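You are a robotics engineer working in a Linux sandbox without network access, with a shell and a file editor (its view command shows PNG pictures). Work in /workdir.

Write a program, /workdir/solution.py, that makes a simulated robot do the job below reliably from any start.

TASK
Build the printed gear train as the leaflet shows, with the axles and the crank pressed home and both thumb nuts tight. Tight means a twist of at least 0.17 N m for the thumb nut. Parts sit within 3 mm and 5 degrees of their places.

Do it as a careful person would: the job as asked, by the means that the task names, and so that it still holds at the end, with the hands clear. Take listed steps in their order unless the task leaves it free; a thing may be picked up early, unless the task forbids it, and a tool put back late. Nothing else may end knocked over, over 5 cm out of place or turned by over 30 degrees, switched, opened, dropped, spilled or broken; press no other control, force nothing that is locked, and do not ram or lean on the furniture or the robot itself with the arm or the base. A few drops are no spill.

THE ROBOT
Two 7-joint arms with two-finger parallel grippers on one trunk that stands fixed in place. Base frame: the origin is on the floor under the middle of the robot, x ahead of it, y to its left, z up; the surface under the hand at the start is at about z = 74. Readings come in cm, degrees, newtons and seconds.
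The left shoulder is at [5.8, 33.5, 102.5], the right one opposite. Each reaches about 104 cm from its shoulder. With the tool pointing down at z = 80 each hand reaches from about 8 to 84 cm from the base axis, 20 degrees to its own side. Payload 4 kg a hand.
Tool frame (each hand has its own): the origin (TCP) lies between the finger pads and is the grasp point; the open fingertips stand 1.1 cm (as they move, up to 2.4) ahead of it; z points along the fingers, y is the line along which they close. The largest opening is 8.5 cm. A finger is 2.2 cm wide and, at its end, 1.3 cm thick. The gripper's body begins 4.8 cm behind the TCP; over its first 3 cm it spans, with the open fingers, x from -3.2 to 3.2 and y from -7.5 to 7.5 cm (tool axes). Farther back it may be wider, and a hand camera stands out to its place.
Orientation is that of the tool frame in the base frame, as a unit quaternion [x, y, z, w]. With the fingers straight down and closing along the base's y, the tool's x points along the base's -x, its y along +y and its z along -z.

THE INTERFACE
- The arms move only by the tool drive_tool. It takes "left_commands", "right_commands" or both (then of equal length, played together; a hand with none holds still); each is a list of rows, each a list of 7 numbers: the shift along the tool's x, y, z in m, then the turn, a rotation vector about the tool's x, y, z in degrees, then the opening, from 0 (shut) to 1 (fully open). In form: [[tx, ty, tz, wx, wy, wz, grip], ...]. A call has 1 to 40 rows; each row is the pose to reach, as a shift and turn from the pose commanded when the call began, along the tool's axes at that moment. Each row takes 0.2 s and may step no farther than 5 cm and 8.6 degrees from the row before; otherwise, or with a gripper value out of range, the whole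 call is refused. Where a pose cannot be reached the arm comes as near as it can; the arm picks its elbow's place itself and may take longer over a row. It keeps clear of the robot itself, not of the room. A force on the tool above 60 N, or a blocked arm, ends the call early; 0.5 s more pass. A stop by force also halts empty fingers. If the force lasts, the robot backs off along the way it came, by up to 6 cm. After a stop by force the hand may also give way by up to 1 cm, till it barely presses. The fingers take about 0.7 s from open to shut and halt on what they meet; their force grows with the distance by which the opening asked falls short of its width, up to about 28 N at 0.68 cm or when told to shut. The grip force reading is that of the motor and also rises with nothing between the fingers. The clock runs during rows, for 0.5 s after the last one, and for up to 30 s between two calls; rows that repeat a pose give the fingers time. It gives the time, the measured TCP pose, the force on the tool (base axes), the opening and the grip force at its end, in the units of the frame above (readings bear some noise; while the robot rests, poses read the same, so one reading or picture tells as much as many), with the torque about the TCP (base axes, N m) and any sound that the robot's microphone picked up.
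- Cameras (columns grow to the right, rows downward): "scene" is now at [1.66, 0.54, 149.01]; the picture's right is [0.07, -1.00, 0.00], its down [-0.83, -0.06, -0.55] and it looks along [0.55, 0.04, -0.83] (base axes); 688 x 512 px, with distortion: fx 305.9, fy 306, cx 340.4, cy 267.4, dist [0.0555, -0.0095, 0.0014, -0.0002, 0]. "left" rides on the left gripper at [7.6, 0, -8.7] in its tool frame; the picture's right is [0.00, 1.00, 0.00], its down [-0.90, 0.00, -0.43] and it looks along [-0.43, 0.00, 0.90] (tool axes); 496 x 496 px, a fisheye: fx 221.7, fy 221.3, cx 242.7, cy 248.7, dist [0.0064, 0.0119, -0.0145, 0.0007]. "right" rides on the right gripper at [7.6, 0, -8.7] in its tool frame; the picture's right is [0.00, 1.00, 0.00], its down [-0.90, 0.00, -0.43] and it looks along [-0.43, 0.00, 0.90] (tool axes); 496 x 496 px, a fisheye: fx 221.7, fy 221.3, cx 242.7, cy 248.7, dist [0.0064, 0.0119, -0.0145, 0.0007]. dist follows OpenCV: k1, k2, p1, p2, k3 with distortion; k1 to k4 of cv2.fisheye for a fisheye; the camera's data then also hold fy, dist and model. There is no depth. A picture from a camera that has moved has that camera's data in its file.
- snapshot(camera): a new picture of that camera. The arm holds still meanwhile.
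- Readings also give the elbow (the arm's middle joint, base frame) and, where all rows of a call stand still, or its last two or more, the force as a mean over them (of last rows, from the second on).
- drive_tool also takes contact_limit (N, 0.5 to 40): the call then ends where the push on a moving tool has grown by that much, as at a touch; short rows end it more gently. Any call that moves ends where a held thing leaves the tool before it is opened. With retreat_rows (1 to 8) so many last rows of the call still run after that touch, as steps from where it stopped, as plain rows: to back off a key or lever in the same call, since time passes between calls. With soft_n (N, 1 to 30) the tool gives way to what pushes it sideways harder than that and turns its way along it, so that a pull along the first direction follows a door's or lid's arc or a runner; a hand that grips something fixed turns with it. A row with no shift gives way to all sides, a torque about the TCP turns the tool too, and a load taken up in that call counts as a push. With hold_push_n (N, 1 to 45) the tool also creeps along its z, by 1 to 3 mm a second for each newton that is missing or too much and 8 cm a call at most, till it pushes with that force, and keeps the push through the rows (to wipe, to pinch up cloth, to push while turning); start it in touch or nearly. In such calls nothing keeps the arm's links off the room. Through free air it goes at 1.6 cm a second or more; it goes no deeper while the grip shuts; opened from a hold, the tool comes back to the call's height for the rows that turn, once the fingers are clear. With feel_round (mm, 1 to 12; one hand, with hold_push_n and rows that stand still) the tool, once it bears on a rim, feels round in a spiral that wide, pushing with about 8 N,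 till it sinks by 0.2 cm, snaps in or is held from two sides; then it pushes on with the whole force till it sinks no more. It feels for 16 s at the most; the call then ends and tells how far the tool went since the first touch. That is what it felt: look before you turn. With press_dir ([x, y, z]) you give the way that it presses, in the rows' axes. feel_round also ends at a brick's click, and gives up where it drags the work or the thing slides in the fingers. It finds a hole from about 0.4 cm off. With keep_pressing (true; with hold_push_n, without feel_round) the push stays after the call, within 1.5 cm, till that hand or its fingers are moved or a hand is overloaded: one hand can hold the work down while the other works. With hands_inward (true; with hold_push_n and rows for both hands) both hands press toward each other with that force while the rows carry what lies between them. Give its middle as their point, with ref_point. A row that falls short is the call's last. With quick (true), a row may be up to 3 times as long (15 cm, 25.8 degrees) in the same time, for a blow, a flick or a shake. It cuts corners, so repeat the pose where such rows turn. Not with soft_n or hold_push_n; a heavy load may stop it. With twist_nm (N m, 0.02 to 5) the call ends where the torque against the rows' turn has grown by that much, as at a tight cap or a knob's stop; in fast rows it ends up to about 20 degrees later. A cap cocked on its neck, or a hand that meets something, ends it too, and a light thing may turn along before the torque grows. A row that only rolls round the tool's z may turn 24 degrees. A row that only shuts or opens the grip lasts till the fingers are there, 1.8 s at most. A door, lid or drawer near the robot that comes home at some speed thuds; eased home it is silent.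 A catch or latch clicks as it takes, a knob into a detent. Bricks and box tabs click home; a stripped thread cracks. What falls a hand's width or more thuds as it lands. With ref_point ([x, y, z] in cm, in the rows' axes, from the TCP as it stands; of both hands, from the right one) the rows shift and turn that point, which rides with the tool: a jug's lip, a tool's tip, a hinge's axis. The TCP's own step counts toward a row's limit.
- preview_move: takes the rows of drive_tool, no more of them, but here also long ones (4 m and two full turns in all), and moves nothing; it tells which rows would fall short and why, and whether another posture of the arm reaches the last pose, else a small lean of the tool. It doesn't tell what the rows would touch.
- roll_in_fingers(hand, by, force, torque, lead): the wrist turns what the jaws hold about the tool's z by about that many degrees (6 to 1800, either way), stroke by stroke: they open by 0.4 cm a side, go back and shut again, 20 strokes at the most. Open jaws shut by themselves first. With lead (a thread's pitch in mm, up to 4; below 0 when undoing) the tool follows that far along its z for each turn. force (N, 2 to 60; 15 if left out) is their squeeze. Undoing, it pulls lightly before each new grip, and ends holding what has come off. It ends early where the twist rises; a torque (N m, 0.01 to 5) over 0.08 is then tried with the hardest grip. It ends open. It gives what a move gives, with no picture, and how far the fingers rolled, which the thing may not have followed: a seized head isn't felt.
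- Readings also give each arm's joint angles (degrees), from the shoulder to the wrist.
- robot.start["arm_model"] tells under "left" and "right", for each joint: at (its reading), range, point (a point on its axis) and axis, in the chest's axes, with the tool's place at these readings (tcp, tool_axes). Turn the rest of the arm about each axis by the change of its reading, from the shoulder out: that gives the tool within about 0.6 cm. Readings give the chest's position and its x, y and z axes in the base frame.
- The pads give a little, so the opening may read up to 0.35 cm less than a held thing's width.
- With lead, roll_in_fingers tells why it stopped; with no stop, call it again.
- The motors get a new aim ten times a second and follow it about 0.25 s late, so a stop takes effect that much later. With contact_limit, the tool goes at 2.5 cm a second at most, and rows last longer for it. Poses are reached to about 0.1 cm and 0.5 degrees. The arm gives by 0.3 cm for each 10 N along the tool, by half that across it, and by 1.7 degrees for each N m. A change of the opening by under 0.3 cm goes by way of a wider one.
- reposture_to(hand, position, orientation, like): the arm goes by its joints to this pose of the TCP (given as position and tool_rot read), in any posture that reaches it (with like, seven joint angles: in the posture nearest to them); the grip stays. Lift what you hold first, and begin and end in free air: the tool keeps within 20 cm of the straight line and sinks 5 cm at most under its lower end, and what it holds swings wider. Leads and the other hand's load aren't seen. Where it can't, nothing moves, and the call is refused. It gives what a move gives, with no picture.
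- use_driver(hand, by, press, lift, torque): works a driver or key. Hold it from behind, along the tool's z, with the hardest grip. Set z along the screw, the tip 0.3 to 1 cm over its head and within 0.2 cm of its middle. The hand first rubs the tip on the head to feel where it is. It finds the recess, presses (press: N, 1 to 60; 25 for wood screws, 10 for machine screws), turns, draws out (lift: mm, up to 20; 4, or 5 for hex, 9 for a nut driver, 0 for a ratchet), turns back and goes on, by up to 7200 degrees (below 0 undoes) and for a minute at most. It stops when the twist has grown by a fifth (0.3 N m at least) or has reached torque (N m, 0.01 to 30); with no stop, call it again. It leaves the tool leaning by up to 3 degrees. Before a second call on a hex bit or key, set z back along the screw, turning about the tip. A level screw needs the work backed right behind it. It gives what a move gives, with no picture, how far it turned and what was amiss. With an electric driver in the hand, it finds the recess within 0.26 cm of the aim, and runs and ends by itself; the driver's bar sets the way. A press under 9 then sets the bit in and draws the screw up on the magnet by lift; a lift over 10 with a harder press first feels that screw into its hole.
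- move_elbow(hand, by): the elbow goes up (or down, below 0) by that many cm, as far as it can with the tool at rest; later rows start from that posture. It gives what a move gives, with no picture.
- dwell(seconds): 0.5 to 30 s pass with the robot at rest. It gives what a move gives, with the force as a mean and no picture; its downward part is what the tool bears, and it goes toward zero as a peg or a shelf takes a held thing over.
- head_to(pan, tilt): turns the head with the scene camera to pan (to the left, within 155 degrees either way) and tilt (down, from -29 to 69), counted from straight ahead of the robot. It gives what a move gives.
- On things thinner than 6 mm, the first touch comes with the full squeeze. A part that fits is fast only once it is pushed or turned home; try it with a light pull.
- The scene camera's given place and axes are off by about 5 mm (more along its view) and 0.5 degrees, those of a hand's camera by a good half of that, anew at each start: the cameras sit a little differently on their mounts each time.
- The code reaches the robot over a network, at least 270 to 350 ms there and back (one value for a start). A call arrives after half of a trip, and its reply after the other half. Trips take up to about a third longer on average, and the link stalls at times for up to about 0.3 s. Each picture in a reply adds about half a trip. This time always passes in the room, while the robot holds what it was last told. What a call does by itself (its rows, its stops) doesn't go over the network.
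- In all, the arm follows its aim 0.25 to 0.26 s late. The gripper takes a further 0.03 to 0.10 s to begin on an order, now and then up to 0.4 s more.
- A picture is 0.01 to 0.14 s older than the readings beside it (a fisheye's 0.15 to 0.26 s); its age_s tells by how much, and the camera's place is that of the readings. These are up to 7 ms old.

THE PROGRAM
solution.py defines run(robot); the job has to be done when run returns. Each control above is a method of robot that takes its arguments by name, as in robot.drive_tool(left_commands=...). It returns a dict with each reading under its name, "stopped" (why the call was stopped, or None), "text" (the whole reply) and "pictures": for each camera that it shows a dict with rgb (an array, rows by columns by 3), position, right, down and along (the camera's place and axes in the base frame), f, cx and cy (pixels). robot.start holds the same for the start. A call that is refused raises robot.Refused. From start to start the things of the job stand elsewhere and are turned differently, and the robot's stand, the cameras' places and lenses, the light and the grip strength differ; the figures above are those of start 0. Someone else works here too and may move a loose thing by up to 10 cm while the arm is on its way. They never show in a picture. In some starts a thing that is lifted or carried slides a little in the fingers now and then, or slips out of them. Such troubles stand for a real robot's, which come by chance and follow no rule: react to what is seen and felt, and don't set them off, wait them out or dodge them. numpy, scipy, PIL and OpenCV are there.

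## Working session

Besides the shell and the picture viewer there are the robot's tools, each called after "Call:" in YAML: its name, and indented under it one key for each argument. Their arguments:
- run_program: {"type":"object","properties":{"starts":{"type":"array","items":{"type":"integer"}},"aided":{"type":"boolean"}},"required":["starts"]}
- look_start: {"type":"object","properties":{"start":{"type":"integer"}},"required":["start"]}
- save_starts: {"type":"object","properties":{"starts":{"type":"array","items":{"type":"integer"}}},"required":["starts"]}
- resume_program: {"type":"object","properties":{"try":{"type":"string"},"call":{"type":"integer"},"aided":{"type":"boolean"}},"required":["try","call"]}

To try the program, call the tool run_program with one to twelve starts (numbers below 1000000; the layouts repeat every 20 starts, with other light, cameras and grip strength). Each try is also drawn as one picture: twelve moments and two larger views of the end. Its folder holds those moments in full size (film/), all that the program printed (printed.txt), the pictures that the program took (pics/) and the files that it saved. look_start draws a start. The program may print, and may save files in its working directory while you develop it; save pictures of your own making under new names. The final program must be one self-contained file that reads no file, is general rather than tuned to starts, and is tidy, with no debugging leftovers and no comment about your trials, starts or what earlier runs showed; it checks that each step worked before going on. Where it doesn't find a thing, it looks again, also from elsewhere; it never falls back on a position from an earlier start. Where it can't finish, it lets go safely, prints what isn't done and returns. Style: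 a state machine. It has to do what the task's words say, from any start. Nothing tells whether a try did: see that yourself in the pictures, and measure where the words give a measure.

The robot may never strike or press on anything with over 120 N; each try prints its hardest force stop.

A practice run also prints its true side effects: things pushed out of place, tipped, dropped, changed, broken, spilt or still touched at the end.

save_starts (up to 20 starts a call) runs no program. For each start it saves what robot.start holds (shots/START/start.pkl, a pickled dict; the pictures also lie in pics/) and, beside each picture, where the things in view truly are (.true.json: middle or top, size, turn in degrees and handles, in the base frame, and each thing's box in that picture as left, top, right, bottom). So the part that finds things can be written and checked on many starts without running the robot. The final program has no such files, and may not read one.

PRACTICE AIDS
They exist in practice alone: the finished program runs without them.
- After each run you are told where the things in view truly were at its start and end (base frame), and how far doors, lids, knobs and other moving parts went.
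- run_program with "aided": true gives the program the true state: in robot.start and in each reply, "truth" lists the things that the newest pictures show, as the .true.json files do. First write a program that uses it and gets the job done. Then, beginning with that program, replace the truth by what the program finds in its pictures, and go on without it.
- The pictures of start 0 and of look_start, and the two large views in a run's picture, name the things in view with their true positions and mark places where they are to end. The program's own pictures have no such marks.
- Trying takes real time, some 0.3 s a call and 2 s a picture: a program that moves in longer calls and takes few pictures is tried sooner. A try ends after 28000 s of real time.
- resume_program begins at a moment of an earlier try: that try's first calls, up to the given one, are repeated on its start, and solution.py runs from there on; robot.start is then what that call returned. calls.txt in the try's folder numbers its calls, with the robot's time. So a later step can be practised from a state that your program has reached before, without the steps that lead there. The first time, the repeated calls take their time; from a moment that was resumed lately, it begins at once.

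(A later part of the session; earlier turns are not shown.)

View /workdir/v/a.png

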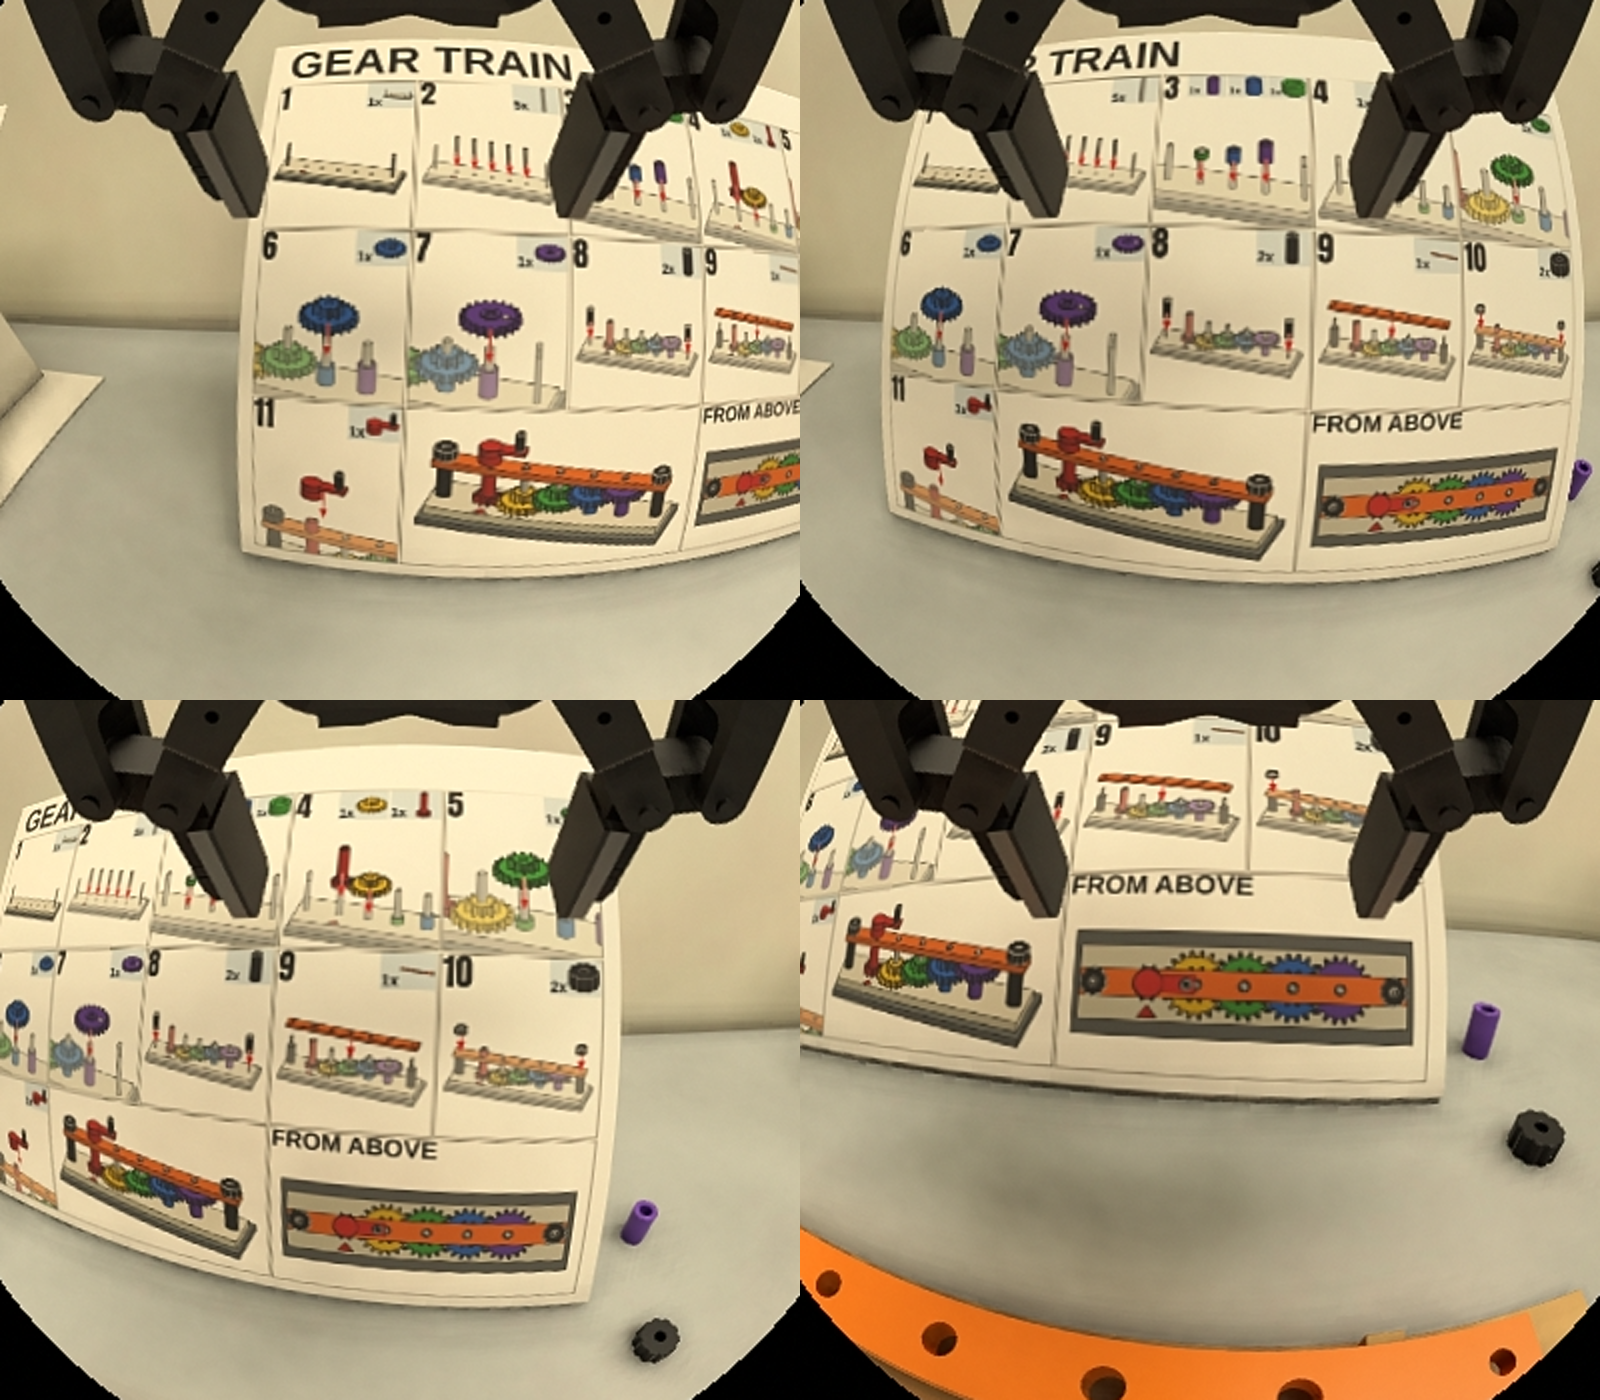

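```bash
cd /workdir; cat > tile.py <<'E'
import cv2,numpy as np,sys
def tile(ims,cols,path):
    h=max(i.shape[0] for i in ims); w=max(i.shape[1] for i in ims)
    ims=[cv2.copyMakeBorder(i,0,h-i.shape[0],0,w-i.shape[1],cv2.BORDER_CONSTANT) for i in ims]
    while len(ims)%cols: ims.append(np.zeros_like(ims[0]))
    cv2.imwrite(path,np.vstack([np.hstack(ims[i:i+cols]) for i in range(0,len(ims),cols)]))
E
python3 - <<'E'
import sys; sys.path.insert(0,'/workdir')
from tile import *
ims=[cv2.resize(cv2.imread(f'/workdir/runs/003_start1/pics/{n}.png')[70:400,50:450],None,fx=2,fy=2,interpolation=cv2.INTER_CUBIC) for n in ['022_left','026_left','031_left','034_left']]
tile(ims,2,'/workdir/v/a.png')
ims=[cv2.resize(cv2.imread(f'/workdir/runs/003_start1/pics/{n}.png')[70:400,50:450],None,fx=2,fy=2,interpolation=cv2.INTER_CUBIC) for n in ['029_left','038_right','040_right','043_right']]
tile(ims,2,'/workdir/v/b.png')
E
```

```text
(no output)
```

View /workdir/v/a.png

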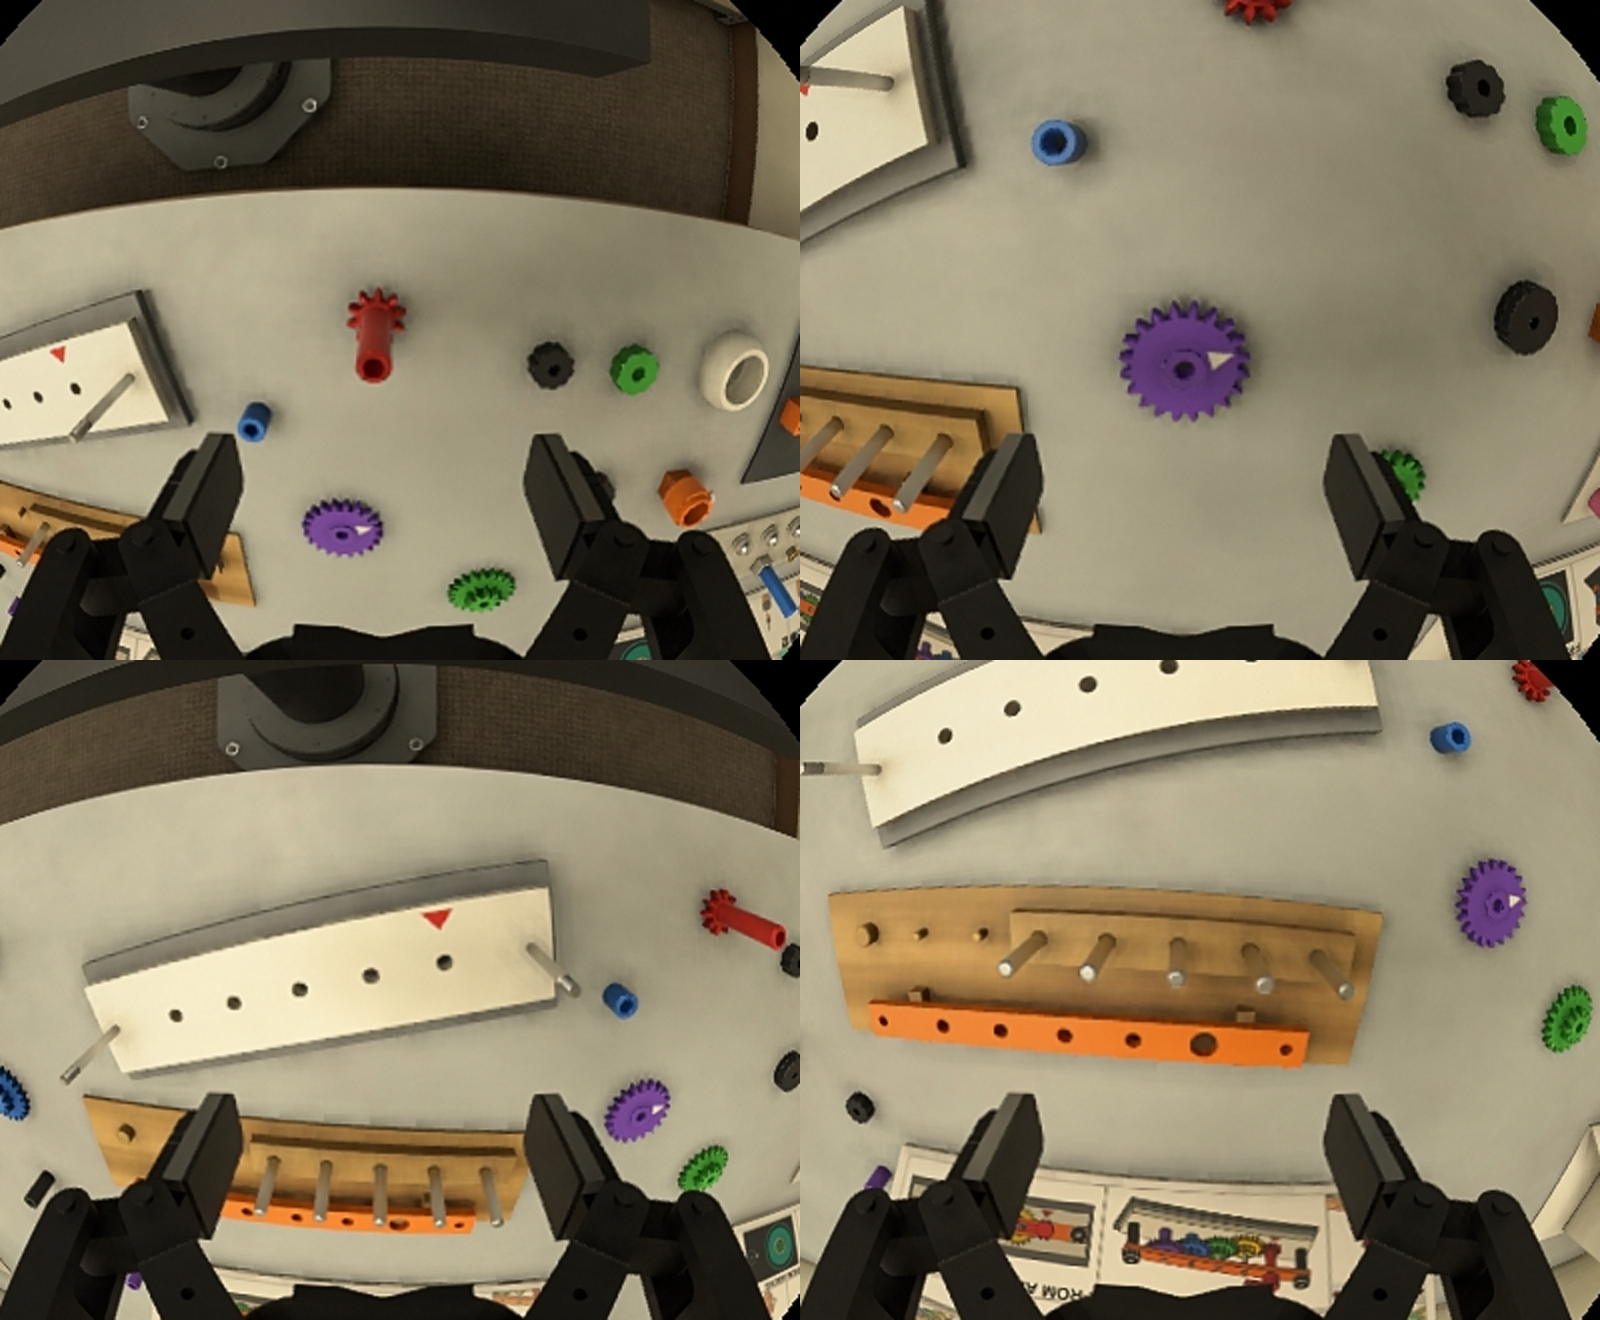

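View /workdir/v/b.png

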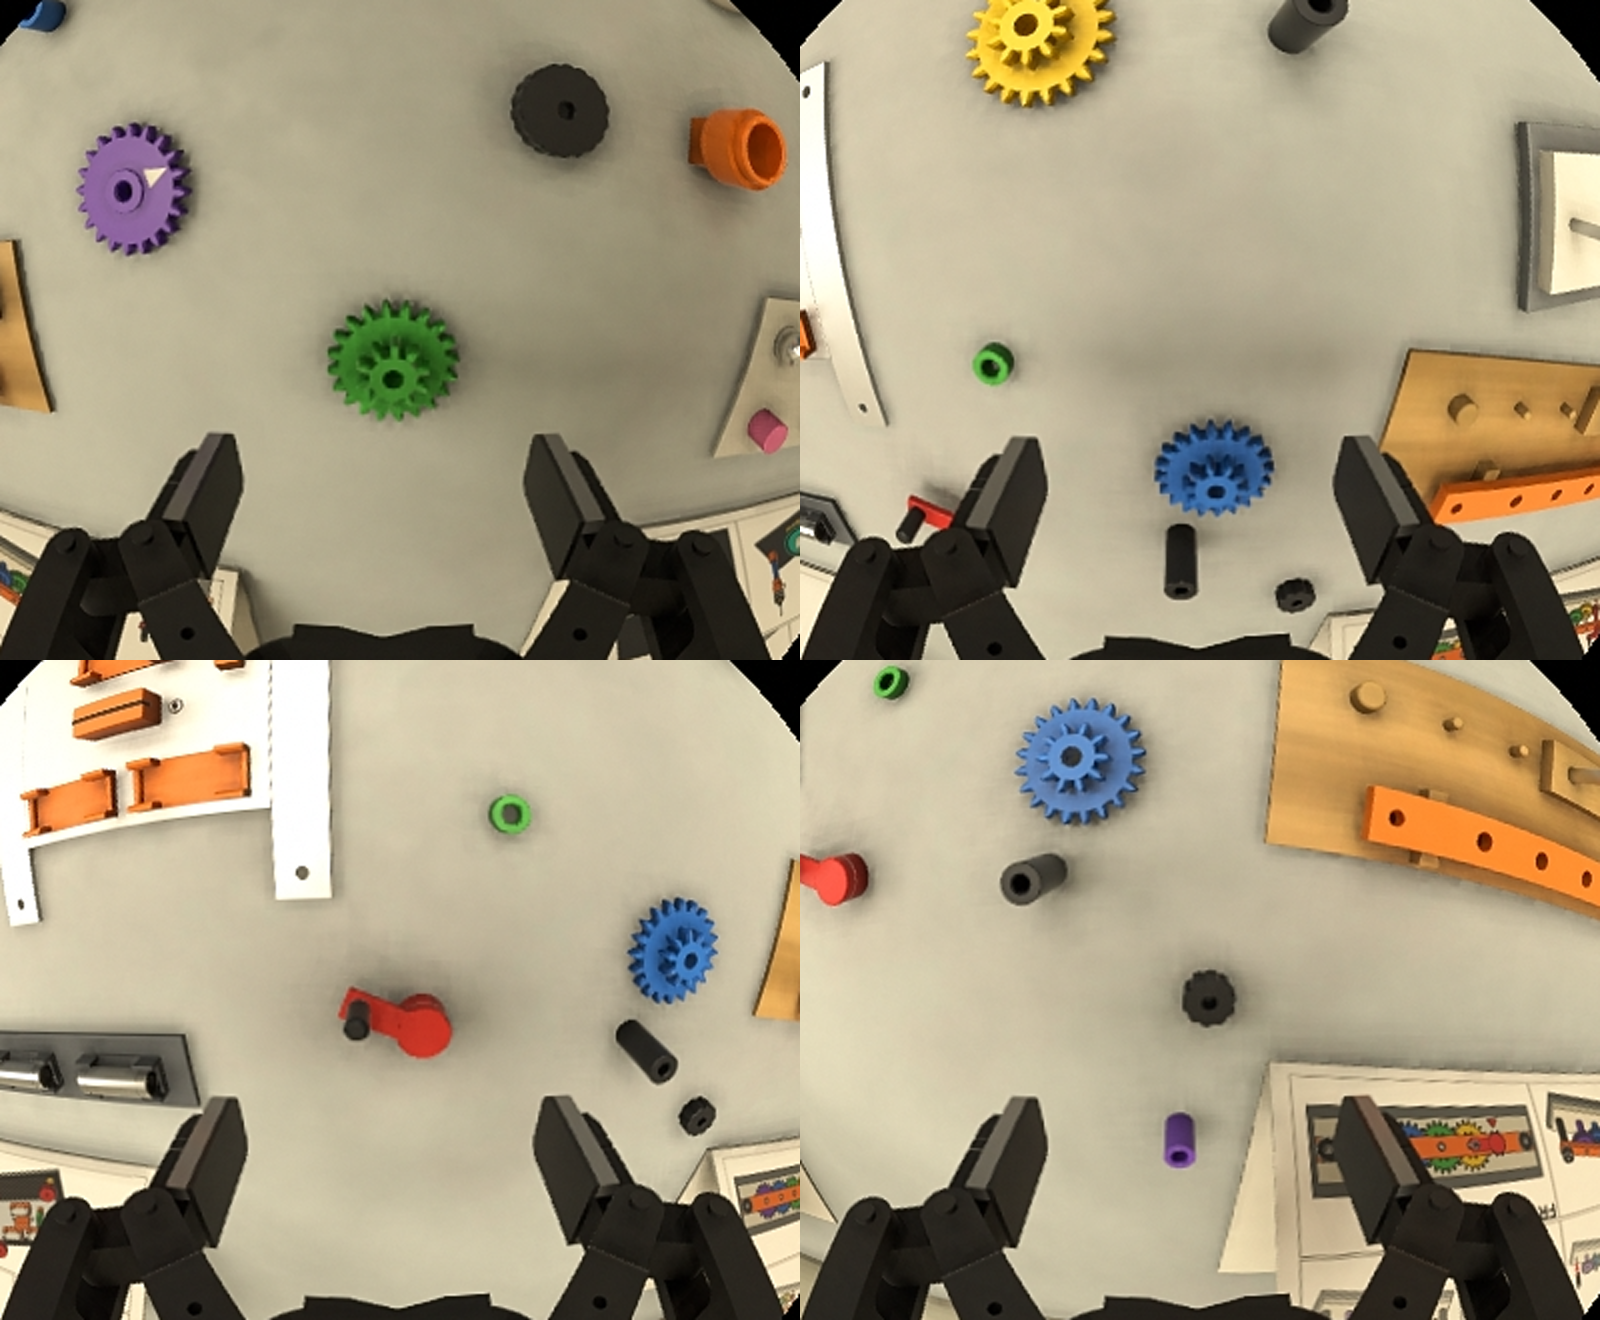

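```bash
cd /workdir; cat > explib.py <<'E'
import numpy as np, time, pickle
from scipy.spatial.transform import Rotation as Rot
np.set_printoptions(precision=3,suppress=True,linewidth=200)
DOWN=Rot.from_quat([0,1,0,0])
def ori(yaw,pitch=0): return Rot.from_euler('z',yaw,degrees=True)*Rot.from_euler('y',-pitch,degrees=True)*DOWN
class X:
    def __init__(s,robot):
        s.rb=robot; s.r=robot.start; s.log=[]; s.shots=[]
        s.cmd={h:s.pose(h) for h in('left','right')}
        s.g={h:min(1.0,s.r[h+'_gripper_width']/8.5) for h in('left','right')}
    def pose(s,h): return np.array(s.r[h+'_position']),Rot.from_quat(s.r[h+'_tool_rot'])
    def show(s,h,tag):
        p,R=s.pose(h); r=s.r
        print(f"{tag:10s} t={r['time_s']} p={p} e={p-s.cmd[h][0]} er={(R*s.cmd[h][1].inv()).as_rotvec(degrees=True)} F={r[h+'_contact_force']} M={r[h+'_moment']} w={r[h+'_gripper_width']} gf={r[h+'_grasp_force']} q={r[h+'_joint angles']}", r['stopped'] or '')
        ex=[l for l in r['text'].split('\n') if not l.startswith(('time_s','left_','right_','chest','head'))]
        if ex: print('     ',ex)
    def move(s,h,p,R=None,g=None,hold=0,step=4,n=None,tag='move',**kw):
        p0,R0=s.cmd[h]; R=R0 if R is None else R; p=np.array(p,float)
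        if g is not None: s.g[h]=g
        d=R0.inv().apply(p-p0); w=(R0.inv()*R).as_rotvec(degrees=True)
        roll=np.linalg.norm(d)<1e-6 and np.hypot(w[0],w[1])<1e-6
        n=n or int(max(1,np.ceil(np.linalg.norm(d)/step),np.ceil(np.linalg.norm(w)/(20 if roll else 8))))
        rows=[list(d*k/n/100)+list(w*k/n)+[s.g[h]] for k in list(range(1,n+1))+[n]*hold]
        s.r=s.rb.drive_tool(**{h+'_commands':rows},**kw); s.cmd[h]=(p,R)
        s.show(h,tag)
        if s.r['stopped'] or 'hold_push_n' in kw: s.cmd[h]=(s.pose(h)[0],R)
        return s.r
    def rel(s,h,d,**kw): return s.move(h,s.cmd[h][0]+np.array(d,float),**kw)
    def dwell(s,h,t=0.5):
        s.r=s.rb.dwell(seconds=t); s.show(h,'dwell')
    def snap(s,h,tag=''):
        r=s.rb.snapshot(camera=h); p=dict(r['pictures'][h]); p['tag']=tag; p['hand']=h; p['truth']=r.get('truth')
        if h!='scene': p['tcp']=s.r[h+'_position']; p['quat']=s.r[h+'_tool_rot']; p['width']=s.r[h+'_gripper_width']
        s.shots.append(p); print('snap',len(s.shots)-1,tag,p['position']); return p
    def save(s): pickle.dump(s.shots,open('shots.pkl','wb'))
E
cat explib.py - > solution.py <<'E'
def run(robot):
    x=X(robot); h='left'
    x.move('right',[40,-35,105])
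    x.move(h,[43,5,88]); x.dwell(h); x.dwell(h); x.dwell(h,2); x.snap(h,'base')
    x.rel(h,[0.1,0,0]); x.dwell(h); x.rel(h,[0.1,0,0]); x.rel(h,[-0.05,0.05,0]); x.rel(h,[0,0,-0.03]);x.rel(h,[0,0,0]);
    x.rel(h,[0,0,-3],step=1); x.dwell(h)
    for p,yaw in (([45,12,86],0),([45,-3,86],0),([45,5,92],-45),([43,5,86],-90),([43,12,86],-90),([43,-5,86],-90),([43,5,92],-135),([41,5,86],-180),([43,5,92],-90)):
        x.move(h,p,ori(yaw),hold=3); x.snap(h,'base')
    for p,yaw in (([59,10,86],-90),([61,10,85],-45),([63,5,85],0),([52,36.4,84],0),([46.1,36.4,83.5],0),([46.1,36.4,83.5],-60),([46.1,36.4,83.5],-120),([54,27.4,79.5],0),([47.3,27.4,79.5],0)):
        x.move(h,p,ori(yaw),hold=3); x.snap(h,'part')
    x.move(h,[45,35,100],ori(0))
    for g in (0.8,0.6,0.4,0.3,0.2,0.1,0):
        x.rel(h,[0,0,0],g=g,hold=2); x.snap(h,'grip')
    h='right'
    for p,yaw in (([43,5,88],0),([43,5,92],45),([43,5,86],90),([43,-2,86],90),([43,5,92],135),([43,5,86],180),([50,-5,92],90),([57,0,80],0),([67,-23,82],0),([66,-23,82],45),([64,-23,81],90)):
        if p[2]<85: x.rel(h,[0,0,6])
        x.move(h,[p[0],p[1],max(p[2],88)],ori(yaw),hold=0 if p[2]<85 else 3)
        if p[2]<85: x.move(h,[p[0],p[1],max(p[2],84.5) if p[1]==0 else p[2]],hold=3)
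        x.snap(h,'r')
    x.save()
    print([ (t['name'],t['centre'],t['size'],t['yaw']) for t in x.shots[-1]['truth']] if isinstance(x.shots[-1]['truth'],list) else x.shots[-1]['truth'])
E
```

```text
(no output)
```

Call:
run_program:
  starts: [0]
  aided: true

```text
start 0: the program ran to its end; ended at 141 s after 95 calls; force stops 0; side effects: none; picture: runs/004_start0/film.png
truly, at the start (base frame, cm): gear train base middle [42.8, 4.7, 77.9], turned -90.0 degrees; bridge pillar middle [64.8, 25.9, 75.9], turned -136.0 degrees; bridge pillar middle [50.4, 19.0, 75.9], turned 145.0 degrees; drive pinion middle [46.1, 36.4, 77.0], turned -116.0 degrees; double gear middle [41.1, -18.2, 74.9], turned 62.0 degrees; double gear middle [47.3, 27.4, 74.9], turned 69.0 degrees; gear spacer middle [40.8, -25.9, 74.4], turned 161.0 degrees; double gear middle [57.2, -28.8, 74.9], turned 100.0 degrees; gear spacer middle [39.3, 25.4, 74.9], turned 86.0 degrees; output gear middle [56.8, 27.5, 74.5], turned 66.0 degrees; gear spacer middle [50.4, -19.5, 75.3], turned 162.0 degrees; gear bridge middle [64.1, 3.6, 75.9], turned -91.0 degrees; steel axle middle [59.1, 16.7, 77.4], turned 89.0 degrees; steel axle middle [59.1, 13.1, 77.4], turned 89.0 degrees; steel axle middle [59.0, 9.5, 77.4], turned 89.0 degrees; steel axle middle [59.0, 5.9, 77.4], turned 89.0 degrees
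truly, at the end (base frame, cm): gear train base middle [42.8, 4.7, 77.9], turned -90.0 degrees; bridge pillar middle [64.8, 25.9, 75.9], turned -136.0 degrees; bridge pillar middle [50.4, 19.0, 75.9], turned 145.0 degrees; drive pinion middle [46.1, 36.4, 77.0], turned -116.0 degrees; double gear middle [41.1, -18.2, 74.9], turned 62.0 degrees; double gear middle [47.3, 27.4, 74.9], turned 69.0 degrees; gear spacer middle [40.8, -25.9, 74.4], turned 161.0 degrees; double gear middle [57.2, -28.8, 74.9], turned 100.0 degrees; gear spacer middle [39.3, 25.4, 74.9], turned 86.0 degrees; output gear middle [56.8, 27.5, 74.5], turned 66.0 degrees; gear spacer middle [50.4, -19.5, 75.3], turned 162.0 degrees; gear bridge middle [64.1, 3.6, 75.9], turned -91.0 degrees; steel axle middle [59.1, 16.7, 77.4], turned 89.0 degrees; steel axle middle [59.1, 13.1, 77.4], turned 89.0 degrees; steel axle middle [59.0, 9.5, 77.4], turned 89.0 degrees; steel axle middle [59.0, 5.9, 77.4], turned 89.0 degrees
ht joints allow a turn about the tool's z of: [250.0, -90.0]"]
move       t=132.4 p=[ 20.16 -25.05  94.68] e=[-45.84  -2.05   6.68] er=[ -0.396  -0.028 -84.623] F=[0.8, -0.2, 0.0] M=[0.03, -0.02, 0.02] w=8.52 gf=0.0 q=[-55.9, 36.8, -122.6, 136.3, 32.4, 69.4, 54.8] 
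      ["right joints allow a turn about the tool's z of: [290.0, -140.0]"]
move       t=134.2 p=[ 20.2  -25.16  88.72] e=[-45.8   -2.16   6.72] er=[ -0.396  -0.028 -84.623] F=[-0.6, 0.4, 0.9] M=[-0.01, 0.0, -0.05] w=8.52 gf=0.1 q=[-47.0, 34.0, -106.3, 144.5, 41.1, 54.6, 50.9] 
      ["right joints allow a turn about the tool's z of: [290.0, -180.0]"]
snap 35 r [ 14.38 -20.2   97.37]
move       t=136.1 p=[ 20.18 -25.22  94.82] e=[-45.82  -2.22   6.82] er=[ -0.28    0.02  -84.623] F=[0.2, -0.4, -0.1] M=[-0.01, 0.03, 0.01] w=8.52 gf=0.0 q=[-57.2, 36.7, -123.3, 136.3, 32.1, 69.5, 55.7] 
      ["right joints allow a turn about the tool's z of: [290.0, -140.0]"]
move       t=138.2 p=[ 19.97 -23.07  94.65] e=[-44.03  -0.07   6.65] er=[ -0.266   0.089 -84.384] F=[0.2, -0.1, -0.2] M=[-0.03, 0.0, -0.03] w=8.52 gf=0.0 q=[-38.6, 45.3, -123.1, 135.5, 37.6, 76.8, 81.4] 
      ["right joints allow a turn about the tool's z of: [330.0, -110.0]"]
move       t=140.1 p=[ 19.86 -23.2   87.61] e=[-44.14  -0.2    6.61] er=[ -0.178   0.    -84.613] F=[-0.1, 0.2, -0.4] M=[-0.02, 0.02, 0.01] w=8.52 gf=0.0 q=[-31.1, 44.2, -106.5, 145.1, 49.3, 61.8, 75.1] 
      ["right joints allow a turn about the tool's z of: [320.0, -120.0]"]
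snap 36 r [ 12.3  -23.81  96.28]
[('gear train base', [42.8, 4.7, 77.9], [27.4, 8.4, 7.9], -90.0), ('bridge pillar', [64.8, 25.9, 75.9], [1.6, 1.6, 3.8], -136.0), ('bridge pillar', [50.4, 19.0, 75.9], [1.6, 1.6, 3.8], 145.0), ('drive pinion', [46.1, 36.4, 77.0], [2.9, 2.8, 6.0], -116.0), ('double gear', [41.1, -18.2, 74.9], [5.4, 5.4, 1.8], 62.0), ('double gear', [47.3, 27.4, 74.9], [5.4, 5.4, 1.8], 69.0), ('gear spacer', [40.8, -25.9, 74.4], [1.6, 1.6, 0.9], 161.0), ('double gear', [57.2, -28.8, 74.9], [5.4, 5.4, 1.8], 100.0), ('gear spacer', [39.3, 25.4, 74.9], [1.6, 1.6, 1.8], 86.0), ('output gear', [56.8, 27.5, 74.5], [5.4, 5.4, 1.0], 66.0), ('gear spacer', [50.4, -19.5, 75.3], [1.6, 1.6, 2.7], 162.0), ('gear bridge', [64.1, 3.6, 75.9], [26.2, 2.2, 0.8], -91.0), ('steel axle', [59.1, 16.7, 77.4], [0.8, 0.8, 5.8], 89.0), ('steel axle', [59.1, 13.1, 77.4], [0.8, 0.8, 5.8], 89.0), ('steel axle', [59.0, 9.5, 77.4], [0.8, 0.8, 5.8], 89.0), ('steel axle', [59.0, 5.9, 77.4], [0.8, 0.8, 5.8], 89.0)]
```

```bash
cd /workdir; ls runs/004_start0; grep -v snap runs/004_start0/printed.txt | sed 's/F=.*q=/q=/' | cut -c1-230 | head -130
```

```text
calls.txt
film
film.png
pics
printed.txt
shots.pkl
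solution.py
move       t=2.3 p=[ 39.71 -34.8  105.29] e=[-0.29  0.2   0.29] er=[ 0.    -0.115 -0.   ] q=[-47.0, 8.5, -49.8, 99.3, 6.6, 75.1, 175.8] 
      ["right joints allow a turn about the tool's z of: [350.0, 0.0]"]
move       t=4.7 p=[43.01  4.96 87.87] e=[ 0.01 -0.04 -0.13] er=[0.115 0.    0.   ] q=[10.5, 38.6, -42.4, 96.2, 30.1, 57.2, 116.5] 
      ["left joints allow a turn about the tool's z of: [90.0, -360.0]"]
dwell      t=6.1 p=[43.02  5.   87.9 ] e=[ 0.02  0.   -0.1 ] er=[0. 0. 0.] q=[10.4, 38.6, -42.4, 96.2, 30.1, 57.1, 116.6] 
dwell      t=7.4 p=[43.02  5.   87.9 ] e=[ 0.02  0.   -0.1 ] er=[0. 0. 0.] q=[10.4, 38.6, -42.4, 96.2, 30.1, 57.1, 116.6] 
dwell      t=10.3 p=[43.02  5.   87.9 ] e=[ 0.02  0.   -0.1 ] er=[0. 0. 0.] q=[10.4, 38.6, -42.4, 96.2, 30.1, 57.1, 116.6] 
move       t=12.0 p=[43.13  5.01 87.93] e=[ 0.03  0.01 -0.07] er=[0. 0. 0.] q=[10.3, 38.7, -42.4, 96.0, 30.1, 57.3, 116.8] 
      ["left joints allow a turn about the tool's z of: [90.0, -360.0]"]
dwell      t=13.4 p=[43.13  5.01 87.93] e=[ 0.03  0.01 -0.07] er=[0. 0. 0.] q=[10.4, 38.7, -42.4, 96.0, 30.1, 57.3, 116.8] 
move       t=14.5 p=[43.23  5.   87.93] e=[ 0.03  0.   -0.07] er=[0. 0. 0.] q=[10.3, 38.7, -42.4, 95.9, 30.1, 57.4, 116.9] 
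      ["left joints allow a turn about the tool's z of: [90.0, -360.0]"]
move       t=15.6 p=[43.18  4.99 87.94] e=[ 0.03 -0.06 -0.06] er=[0. 0. 0.] q=[10.3, 38.7, -42.4, 95.9, 30.1, 57.4, 116.8] 
      ["left joints allow a turn about the tool's z of: [90.0, -360.0]"]
move       t=16.7 p=[43.18  4.99 87.93] e=[ 0.03 -0.06 -0.04] er=[0. 0. 0.] q=[10.3, 38.7, -42.4, 95.9, 30.1, 57.3, 116.8] 
      ["left joints allow a turn about the tool's z of: [90.0, -360.0]"]
move       t=17.8 p=[43.06  4.98 87.95] e=[-0.09 -0.07 -0.02] er=[0. 0. 0.] q=[10.4, 38.6, -42.4, 96.1, 30.1, 57.3, 116.7] 
      ["left joints allow a turn about the tool's z of: [90.0, -360.0]"]
move       t=19.3 p=[43.07  4.98 85.05] e=[-0.08 -0.07  0.08] er=[0.    0.115 0.   ] q=[11.5, 41.1, -40.7, 97.9, 32.2, 53.4, 115.0] 
      ["left joints allow a turn about the tool's z of: [90.0, -360.0]"]
dwell      t=20.7 p=[43.09  4.99 85.1 ] e=[-0.06 -0.06  0.13] er=[0. 0. 0.] q=[11.4, 41.0, -40.7, 97.9, 32.2, 53.4, 115.0] 
move       t=22.6 p=[45.07 11.93 85.99] e=[ 0.07 -0.07 -0.01] er=[0. 0. 0.] q=[0.8, 38.4, -42.4, 101.6, 31.8, 52.7, 123.0] 
      ["left joints allow a turn about the tool's z of: [80.0, -360.0]"]
move       t=25.4 p=[45.06 -3.   85.9 ] e=[ 0.06  0.   -0.1 ] er=[0. 0. 0.] q=[20.8, 47.0, -39.9, 83.1, 32.2, 61.6, 112.9] 
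      ["left joints allow a turn about the tool's z of: [80.0, -350.0]"]
move       t=28.8 p=[44.89  4.9  91.95] e=[-0.11 -0.1  -0.05] er=[-0.193 -0.168 -0.134] q=[3.6, 41.8, -55.8, 89.7, 36.5, 68.1, 158.5] 
      ["left joints allow a turn about the tool's z of: [40.0, -360.0]"]
move       t=32.1 p=[42.96  4.95 85.93] e=[-0.04 -0.05 -0.07] er=[ 0.081 -0.081  0.162] q=[-2.9, 72.1, -92.8, 97.1, 72.0, 90.6, 175.2] 
      ["left joints allow a turn about the tool's z of: [0.0, -360.0]"]
move       t=34.5 p=[42.82 11.86 86.07] e=[-0.18 -0.14  0.07] er=[ 0.081 -0.081  0.162] q=[-12.2, 76.6, -100.6, 104.8, 74.3, 96.6, 175.1] 
      ["left joints allow a turn about the tool's z of: [0.0, -360.0]"]
move       t=37.5 p=[43.05 -5.   85.87] e=[ 0.05  0.   -0.13] er=[ 0.081 -0.081  0.162] q=[11.6, 76.6, -94.6, 82.7, 77.3, 96.2, 174.3] 
      ["left joints allow a turn about the tool's z of: [0.0, -360.0]"]
move       t=39.6 p=[42.98 -4.09 86.28] e=[-0.02 -9.09 -5.72] er=[-0.063 -0.153 41.676] q=[13.8, 88.1, -112.7, 84.2, 90.5, 112.8, 175.0] 
      ['left hand out of reach, approached as far as the arm can: row 1 (row 1: joint 7 at its end (1 is at the shoulder); short by 1.0 cm and 4.0 degrees)', "left joints allow a turn about the tool's z of: [0.0, -350.0]"]
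move       t=41.3 p=[42.99 -4.09 86.29] e=[ 1.99 -9.09  0.29] er=[-0.126 -0.126 86.676] q=[13.8, 88.1, -112.7, 84.2, 90.5, 112.8, 175.0] 
      ['left hand out of reach, approached as far as the arm can: row 1 (row 1: joint 7 at its end (1 is at the shoulder); short by 1.0 cm and 8.0 degrees)', "left joints allow a turn about the tool's z of: [0.0, -350.0]"]
move       t=45.8 p=[43.07 -2.09 92.42] e=[ 0.07 -7.09  0.42] er=[ 0.089 -0.268 86.449] q=[7.7, 66.0, -91.7, 82.2, 66.4, 94.9, 92.3] 
      ["left joints allow a turn about the tool's z of: [90.0, -360.0]"]
move       t=48.9 p=[39.16 14.36 86.47] e=[-19.84   4.36   0.47] er=[ 0.178 -0.178 86.449] q=[-16.7, 69.3, -96.7, 112.6, 68.4, 88.2, 86.7] 
      ["left joints allow a turn about the tool's z of: [90.0, -360.0]"]
move       t=52.1 p=[39.27 16.2  85.41] e=[-21.73   6.2    0.41] er=[ 0.068 -0.165 86.219] q=[-20.2, 64.1, -90.3, 114.7, 66.2, 79.9, 46.3] 
      ["left joints allow a turn about the tool's z of: [140.0, -350.0]"]
move       t=55.4 p=[44.31 17.91 85.48] e=[-18.69  12.91   0.48] er=[ 0.126  0.    86.514] q=[-22.5, 60.1, -82.5, 107.4, 62.8, 75.2, 14.2] 
      ["left joints allow a turn about the tool's z of: [170.0, -310.0]"]
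move       t=59.3 p=[12.29  8.98 84.37] e=[-39.71 -27.42   0.37] er=[ 0.126  0.    86.514] q=[20.5, 42.8, -81.7, 136.7, 57.1, 53.0, -48.7] 
      ["left joints allow a turn about the tool's z of: [260.0, -270.0]"]
move       t=61.7 p=[11.78  2.96 83.77] e=[-34.32 -33.44   0.27] er=[ 0.126  0.    86.514] q=[29.5, 46.8, -76.1, 127.5, 58.1, 56.2, -48.1] 
      ["left joints allow a turn about the tool's z of: [250.0, -250.0]"]
move       t=64.5 p=[11.88  2.88 83.89] e=[-34.22 -33.52   0.39] er=[ 0.063  0.109 86.599] q=[30.5, 74.8, -102.3, 127.5, 70.6, 90.0, -6.3] 
      ["left joints allow a turn about the tool's z of: [190.0, -310.0]"]
move       t=67.8 p=[11.94  2.94 83.86] e=[-34.16 -33.46   0.36] er=[-0.219 -0.126 86.645] q=[33.9, 83.8, -110.5, 127.7, 72.4, 102.2, 48.7] 
      ["left joints allow a turn about the tool's z of: [130.0, -360.0]"]
move       t=72.8 p=[21.42 10.31 79.91] e=[-32.58 -17.09   0.41] er=[ 0.379 -0.126 86.189] q=[7.0, 74.4, -94.9, 135.1, 75.1, 82.4, -48.0] 
      ["left joints allow a turn about the tool's z of: [230.0, -270.0]"]
move       t=75.3 p=[20.93  3.47 80.04] e=[-26.37 -23.93   0.54] er=[ 0.379 -0.126 86.189] q=[15.8, 74.4, -91.9, 125.0, 75.8, 82.7, -46.4] 
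      ["left joints allow a turn about the tool's z of: [230.0, -250.0]"]
move       t=78.1 p=[ 13.26   1.74 100.45] e=[-31.74 -33.26   0.45] er=[ 0.     0.    86.273] q=[22.5, 53.6, -111.6, 108.3, 48.7, 95.4, -46.2] 
      ["left joints allow a turn about the tool's z of: [240.0, -180.0]"]
move       t=79.8 p=[ 13.29   1.73 100.42] e=[-31.71 -33.27   0.42] er=[ 0.     0.    86.273] q=[22.5, 53.6, -111.5, 108.2, 48.7, 95.5, -46.2] 
      ["left joints allow a turn about the tool's z of: [240.0, -180.0]"]
move       t=82.1 p=[ 13.29   1.73 100.42] e=[-31.71 -33.27   0.42] er=[ 0.     0.    86.273] q=[22.5, 53.6, -111.5, 108.2, 48.7, 95.5, -46.2] 
      ["left joints allow a turn about the tool's z of: [240.0, -180.0]"]
move       t=84.3 p=[ 13.29   1.73 100.42] e=[-31.71 -33.27   0.42] er=[ 0.     0.    86.273] q=[22.5, 53.6, -111.5, 108.2, 48.7, 95.5, -46.2] 
      ["left joints allow a turn about the tool's z of: [240.0, -180.0]"]
move       t=87.0 p=[ 13.29   1.73 100.42] e=[-31.71 -33.27   0.42] er=[ 0.     0.    86.273] q=[22.5, 53.6, -111.5, 108.2, 48.7, 95.5, -46.2] 
      ["left joints allow a turn about the tool's z of: [240.0, -180.0]"]
move       t=89.2 p=[ 13.29   1.73 100.42] e=[-31.71 -33.27   0.42] er=[ 0.     0.    86.273] q=[22.5, 53.6, -111.5, 108.2, 48.7, 95.5, -46.2] 
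      ["left joints allow a turn about the tool's z of: [240.0, -180.0]"]
move       t=91.5 p=[ 13.29   1.73 100.42] e=[-31.71 -33.27   0.42] er=[ 0.     0.    86.273] q=[22.5, 53.6, -111.5, 108.2, 48.7, 95.5, -46.2] 
      ["left joints allow a turn about the tool's z of: [240.0, -180.0]"]
move       t=94.2 p=[ 13.29   1.73 100.42] e=[-31.71 -33.27   0.42] er=[ 0.     0.    86.273] q=[22.5, 53.6, -111.5, 108.2, 48.7, 95.5, -46.2] 
      ["left joints allow a turn about the tool's z of: [240.0, -180.0]"]
move       t=98.5 p=[43.03  5.04 87.69] e=[ 0.03  0.04 -0.31] er=[0. 0. 0.] q=[23.7, 45.5, -40.1, 82.1, 30.9, 63.7, 110.8] 
      ["right joints allow a turn about the tool's z of: [250.0, -80.0]"]
move       t=101.7 p=[42.93  4.95 91.97] e=[-0.07 -0.05 -0.03] er=[ 0.132 -0.318  0.028] q=[18.6, 46.2, -52.5, 79.0, 37.1, 72.3, 151.6] 
      ["right joints allow a turn about the tool's z of: [320.0, -40.0]"]
move       t=105.1 p=[42.99  4.92 87.9 ] e=[-0.01 -0.08 -0.1 ] er=[-0.081 -0.081  0.   ] q=[11.6, 73.7, -94.0, 81.6, 74.5, 96.3, 175.4] 
      ["right joints allow a turn about the tool's z of: [360.0, 0.0]"]
move       t=107.6 p=[42.98 -2.08 88.06] e=[-0.02 -0.08  0.06] er=[-0.081 -0.081  0.   ] q=[1.6, 73.0, -96.3, 92.0, 72.8, 95.6, 174.6] 
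      ["right joints allow a turn about the tool's z of: [360.0, 0.0]"]
move       t=109.4 p=[42.94 -1.26 88.47] e=[-0.06 -6.26 -3.53] er=[  0.198   0.171 -39.81 ] q=[7.5, 87.1, -115.9, 90.8, 86.4, 115.6, 175.4] 
      ['right hand out of reach, approached as far as the arm can: row 1 (row 1: joint 6, 7 at its end (1 is at the shoulder); short by 0.4 cm and 2.0 degrees)', "right joints allow a turn about the tool's z of: [360.0, 0.0]"]
move       t=111.1 p=[42.98 -1.35 88.46] e=[-0.02 -6.35  0.46] er=[  0.126   0.126 -84.894] q=[8.0, 88.1, -117.3, 90.9, 87.4, 117.2, 175.1] 
      ['right hand out of reach, approached as far as the arm can: row 1 (row 1: joint 6, 7 at its end (1 is at the shoulder); short by 0.6 cm and 7.0 degrees)', "right joints allow a turn about the tool's z of: [360.0, 0.0]"]
move       t=115.5 p=[33.66 -9.26 92.32] e=[-16.34  -4.26   0.32] er=[ -0.267  -0.089 -84.613] q=[-8.4, 60.2, -99.5, 110.3, 58.7, 88.0, 81.5] 
      ["right joints allow a turn about the tool's z of: [310.0, -110.0]"]
move       t=117.4 p=[33.58 -9.35 98.57] e=[-16.42  -4.35   0.57] er=[  0.      0.    -84.498] q=[-9.7, 55.4, -104.8, 104.0, 52.9, 93.8, 85.2] 
      ["right joints allow a turn about the tool's z of: [310.0, -100.0]"]
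move       t=120.7 p=[ 39.25 -15.62  88.51] e=[-17.75 -15.62   0.51] er=[ -0.503   0.    -84.809] q=[-19.7, 48.9, -79.6, 111.7, 52.7, 68.6, 14.6] 
      ["right joints allow a turn about the tool's z of: [280.0, -180.0]"]
move       t=122.4 p=[ 39.32 -15.63  84.95] e=[-17.68 -15.63   0.45] er=[ -0.251   0.    -84.57 ] q=[-17.8, 51.9, -75.8, 114.3, 57.5, 64.9, 11.4] 
      ["right joints allow a turn about the tool's z of: [280.0, -180.0]"]
move       t=124.3 p=[ 39.36 -15.68  90.92] e=[-17.64 -15.68   0.42] er=[  0.     -0.126 -84.57 ] q=[-21.3, 47.1, -82.4, 109.9, 50.2, 71.2, 16.6] 
      ["right joints allow a turn about the tool's z of: [280.0, -180.0]"]
move       t=127.3 p=[ 20.12 -26.12  89.03] e=[-46.88  -3.12   1.03] er=[ -0.251  -0.126 -84.57 ] q=[-60.7, 24.0, -106.4, 145.0, 32.3, 47.2, 24.9] 
      ['right hand out of reach, approached as far as the arm can: row 7 (row 7: joint 4 at its end (1 is at the shoulder); short by 3.4 cm and 0.0 degrees)', "right joints allow a turn about the tool's z of: [240.0, -90.0]"]
move       t=128.4 p=[ 20.21 -26.11  88.83] e=[-46.79  -3.11   6.83] er=[ -0.251  -0.126 -84.57 ] q=[-61.2, 22.2, -104.8, 145.1, 31.0, 45.5, 27.7] 
      ['right hand out of reach, approached as far as the arm can: row 1 (row 1: joint 4 at its end (1 is at the shoulder); short by 2.8 cm and 0.0 degrees)', "right joints allow a turn about the tool's z of: [240.0, -90.0]"]
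move       t=130.3 p=[ 20.35 -26.12  94.75] e=[-46.65  -3.12   6.75] er=[  0.126  -0.126 -84.57 ] q=[-73.8, 28.7, -125.1, 136.9, 26.2, 63.1, 28.0] 
      ["right joints allow a turn about the tool's z of: [250.0, -90.0]"]
move       t=132.4 p=[ 20.16 -25.05  94.68] e=[-45.84  -2.05   6.68] er=[ -0.396  -0.028 -84.623] q=[-55.9, 36.8, -122.6, 136.3, 32.4, 69.4, 54.8] 
      ["right joints allow a turn about the tool's z of: [290.0, -140.0]"]
move       t=134.2 p=[ 20.2  -25.16  88.72] e=[-45.8   -2.16   6.72] er=[ -0.396  -0.028 -84.623] q=[-47.0, 34.0, -106.3, 144.5, 41.1, 54.6, 50.9] 
      ["right joints allow a turn about the tool's z of: [290.0, -180.0]"]
move       t=136.1 p=[ 20.18 -25.22  94.82] e=[-45.82  -2.22   6.82] er=[ -0.28    0.02  -84.623] q=[-57.2, 36.7, -123.3, 136.3, 32.1, 69.5, 55.7] 
      ["right joints allow a turn about the tool's z of: [290.0, -140.0]"]
move       t=138.2 p=[ 19.97 -23.07  94.65] e=[-44.03  -0.07   6.65] er=[ -0.266   0.089 -84.384] q=[-38.6, 45.3, -123.1, 135.5, 37.6, 76.8, 81.4] 
      ["right joints allow a turn about the tool's z of: [330.0, -110.0]"]
move       t=140.1 p=[ 19.86 -23.2   87.61] e=[-44.14  -0.2    6.61] er=[ -0.178   0.    -84.613] q=[-31.1, 44.2, -106.5, 145.1, 49.3, 61.8, 75.1] 
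      ["right joints allow a turn about the tool's z of: [320.0, -120.0]"]
[('gear train base', [42.8, 4.7, 77.9], [27.4, 8.4, 7.9], -90.0), ('bridge pillar', [64.8, 25.9, 75.9], [1.6, 1.6, 3.8], -136.0), ('bridge pillar', [50.4, 19.0, 75.9], [1.6, 1.6, 3.8], 145.0), ('drive pinion', [46.1, 36.4, 77.0], 
```

```bash
cd /workdir; python3 - <<'E'
s=open('explib.py').read()
s=s.replace("""        if s.r['stopped'] or""","""        if 'out of reach' in s.r['text']: raise RuntimeError('reach')
        if s.r['stopped'] or""")
s=s.replace("""'chest','head'))]""","""'chest','head')) and 'joints allow' not in l]""")
s=s.replace("""    def dwell(s""","""    def fine(s,h,p,n=3,tol=0.025,hold=1):
        p=np.array(p,float)
        for k in range(n):
            e=p-s.pose(h)[0]; print('   fine',k,e)
            if np.abs(e[:2]).max()<tol: return
            s.rel(h,e,hold=hold,tag='fine')
        print('   fine end',p-s.pose(h)[0])
    def dwell(s""")
s=s.replace(" q={r[h+'_joint angles']}\"",' q7={r[h+\'_joint angles\'][6]}"')
open('explib.py','w').write(s)
E
cat explib.py - > solution.py <<'E'
def run(robot):
    x=X(robot)
    try: go(x)
    finally: x.save()
def go(x):
    h='left'
    x.move('right',[45,-28,105])
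    for p,yaw in (([43,5,88],0),([45,12,86],0),([45,-3,86],0),([45,5,92],45),([43,5,86],90),([43,14,86],90),([43,-1,86],90),([43,5,92],135),([41,5,86],180),([43,5,92],90)):
        x.move(h,p,ori(yaw),hold=2); x.fine(h,p,4); x.snap(h,'base')
    for p,yaw in (([59,14,86],90),([61,10,85],45),([63,5,85],0),([52,36.4,84],0),([46.1,36.4,83.5],0),([46.1,36.4,83.5],60),([46.1,36.4,83.5],120),([46.1,36.4,83.5],30),([54,27.4,83.5],0),([54,27.4,79.5],0),([47.3,27.4,80.5],0)):
        x.move(h,p,ori(yaw),hold=3); x.snap(h,'part')
    x.move(h,[47,27,100],ori(0))
    for g in (0.8,0.6,0.4,0.3,0.2,0.1,0):
        x.rel(h,[0,0,0],g=g,hold=2); x.snap(h,'grip')
    h='right'
    for p,yaw in (([43,5,88],0),([43,5,92],-45),([43,5,86],-90),([43,-2,86],-90),([43,5,92],-135),([43,5,86],-180),([50,-5,92],-90),([54,0,85],0),([62,-23,85],0),([67,-23,82],0),([65,-23,82],-45),([64,-23,81],-90),([68,-16,81],0)):
        x.move(h,p,ori(yaw),hold=3)
        x.snap(h,'r')
E
```

```text
(no output)
```

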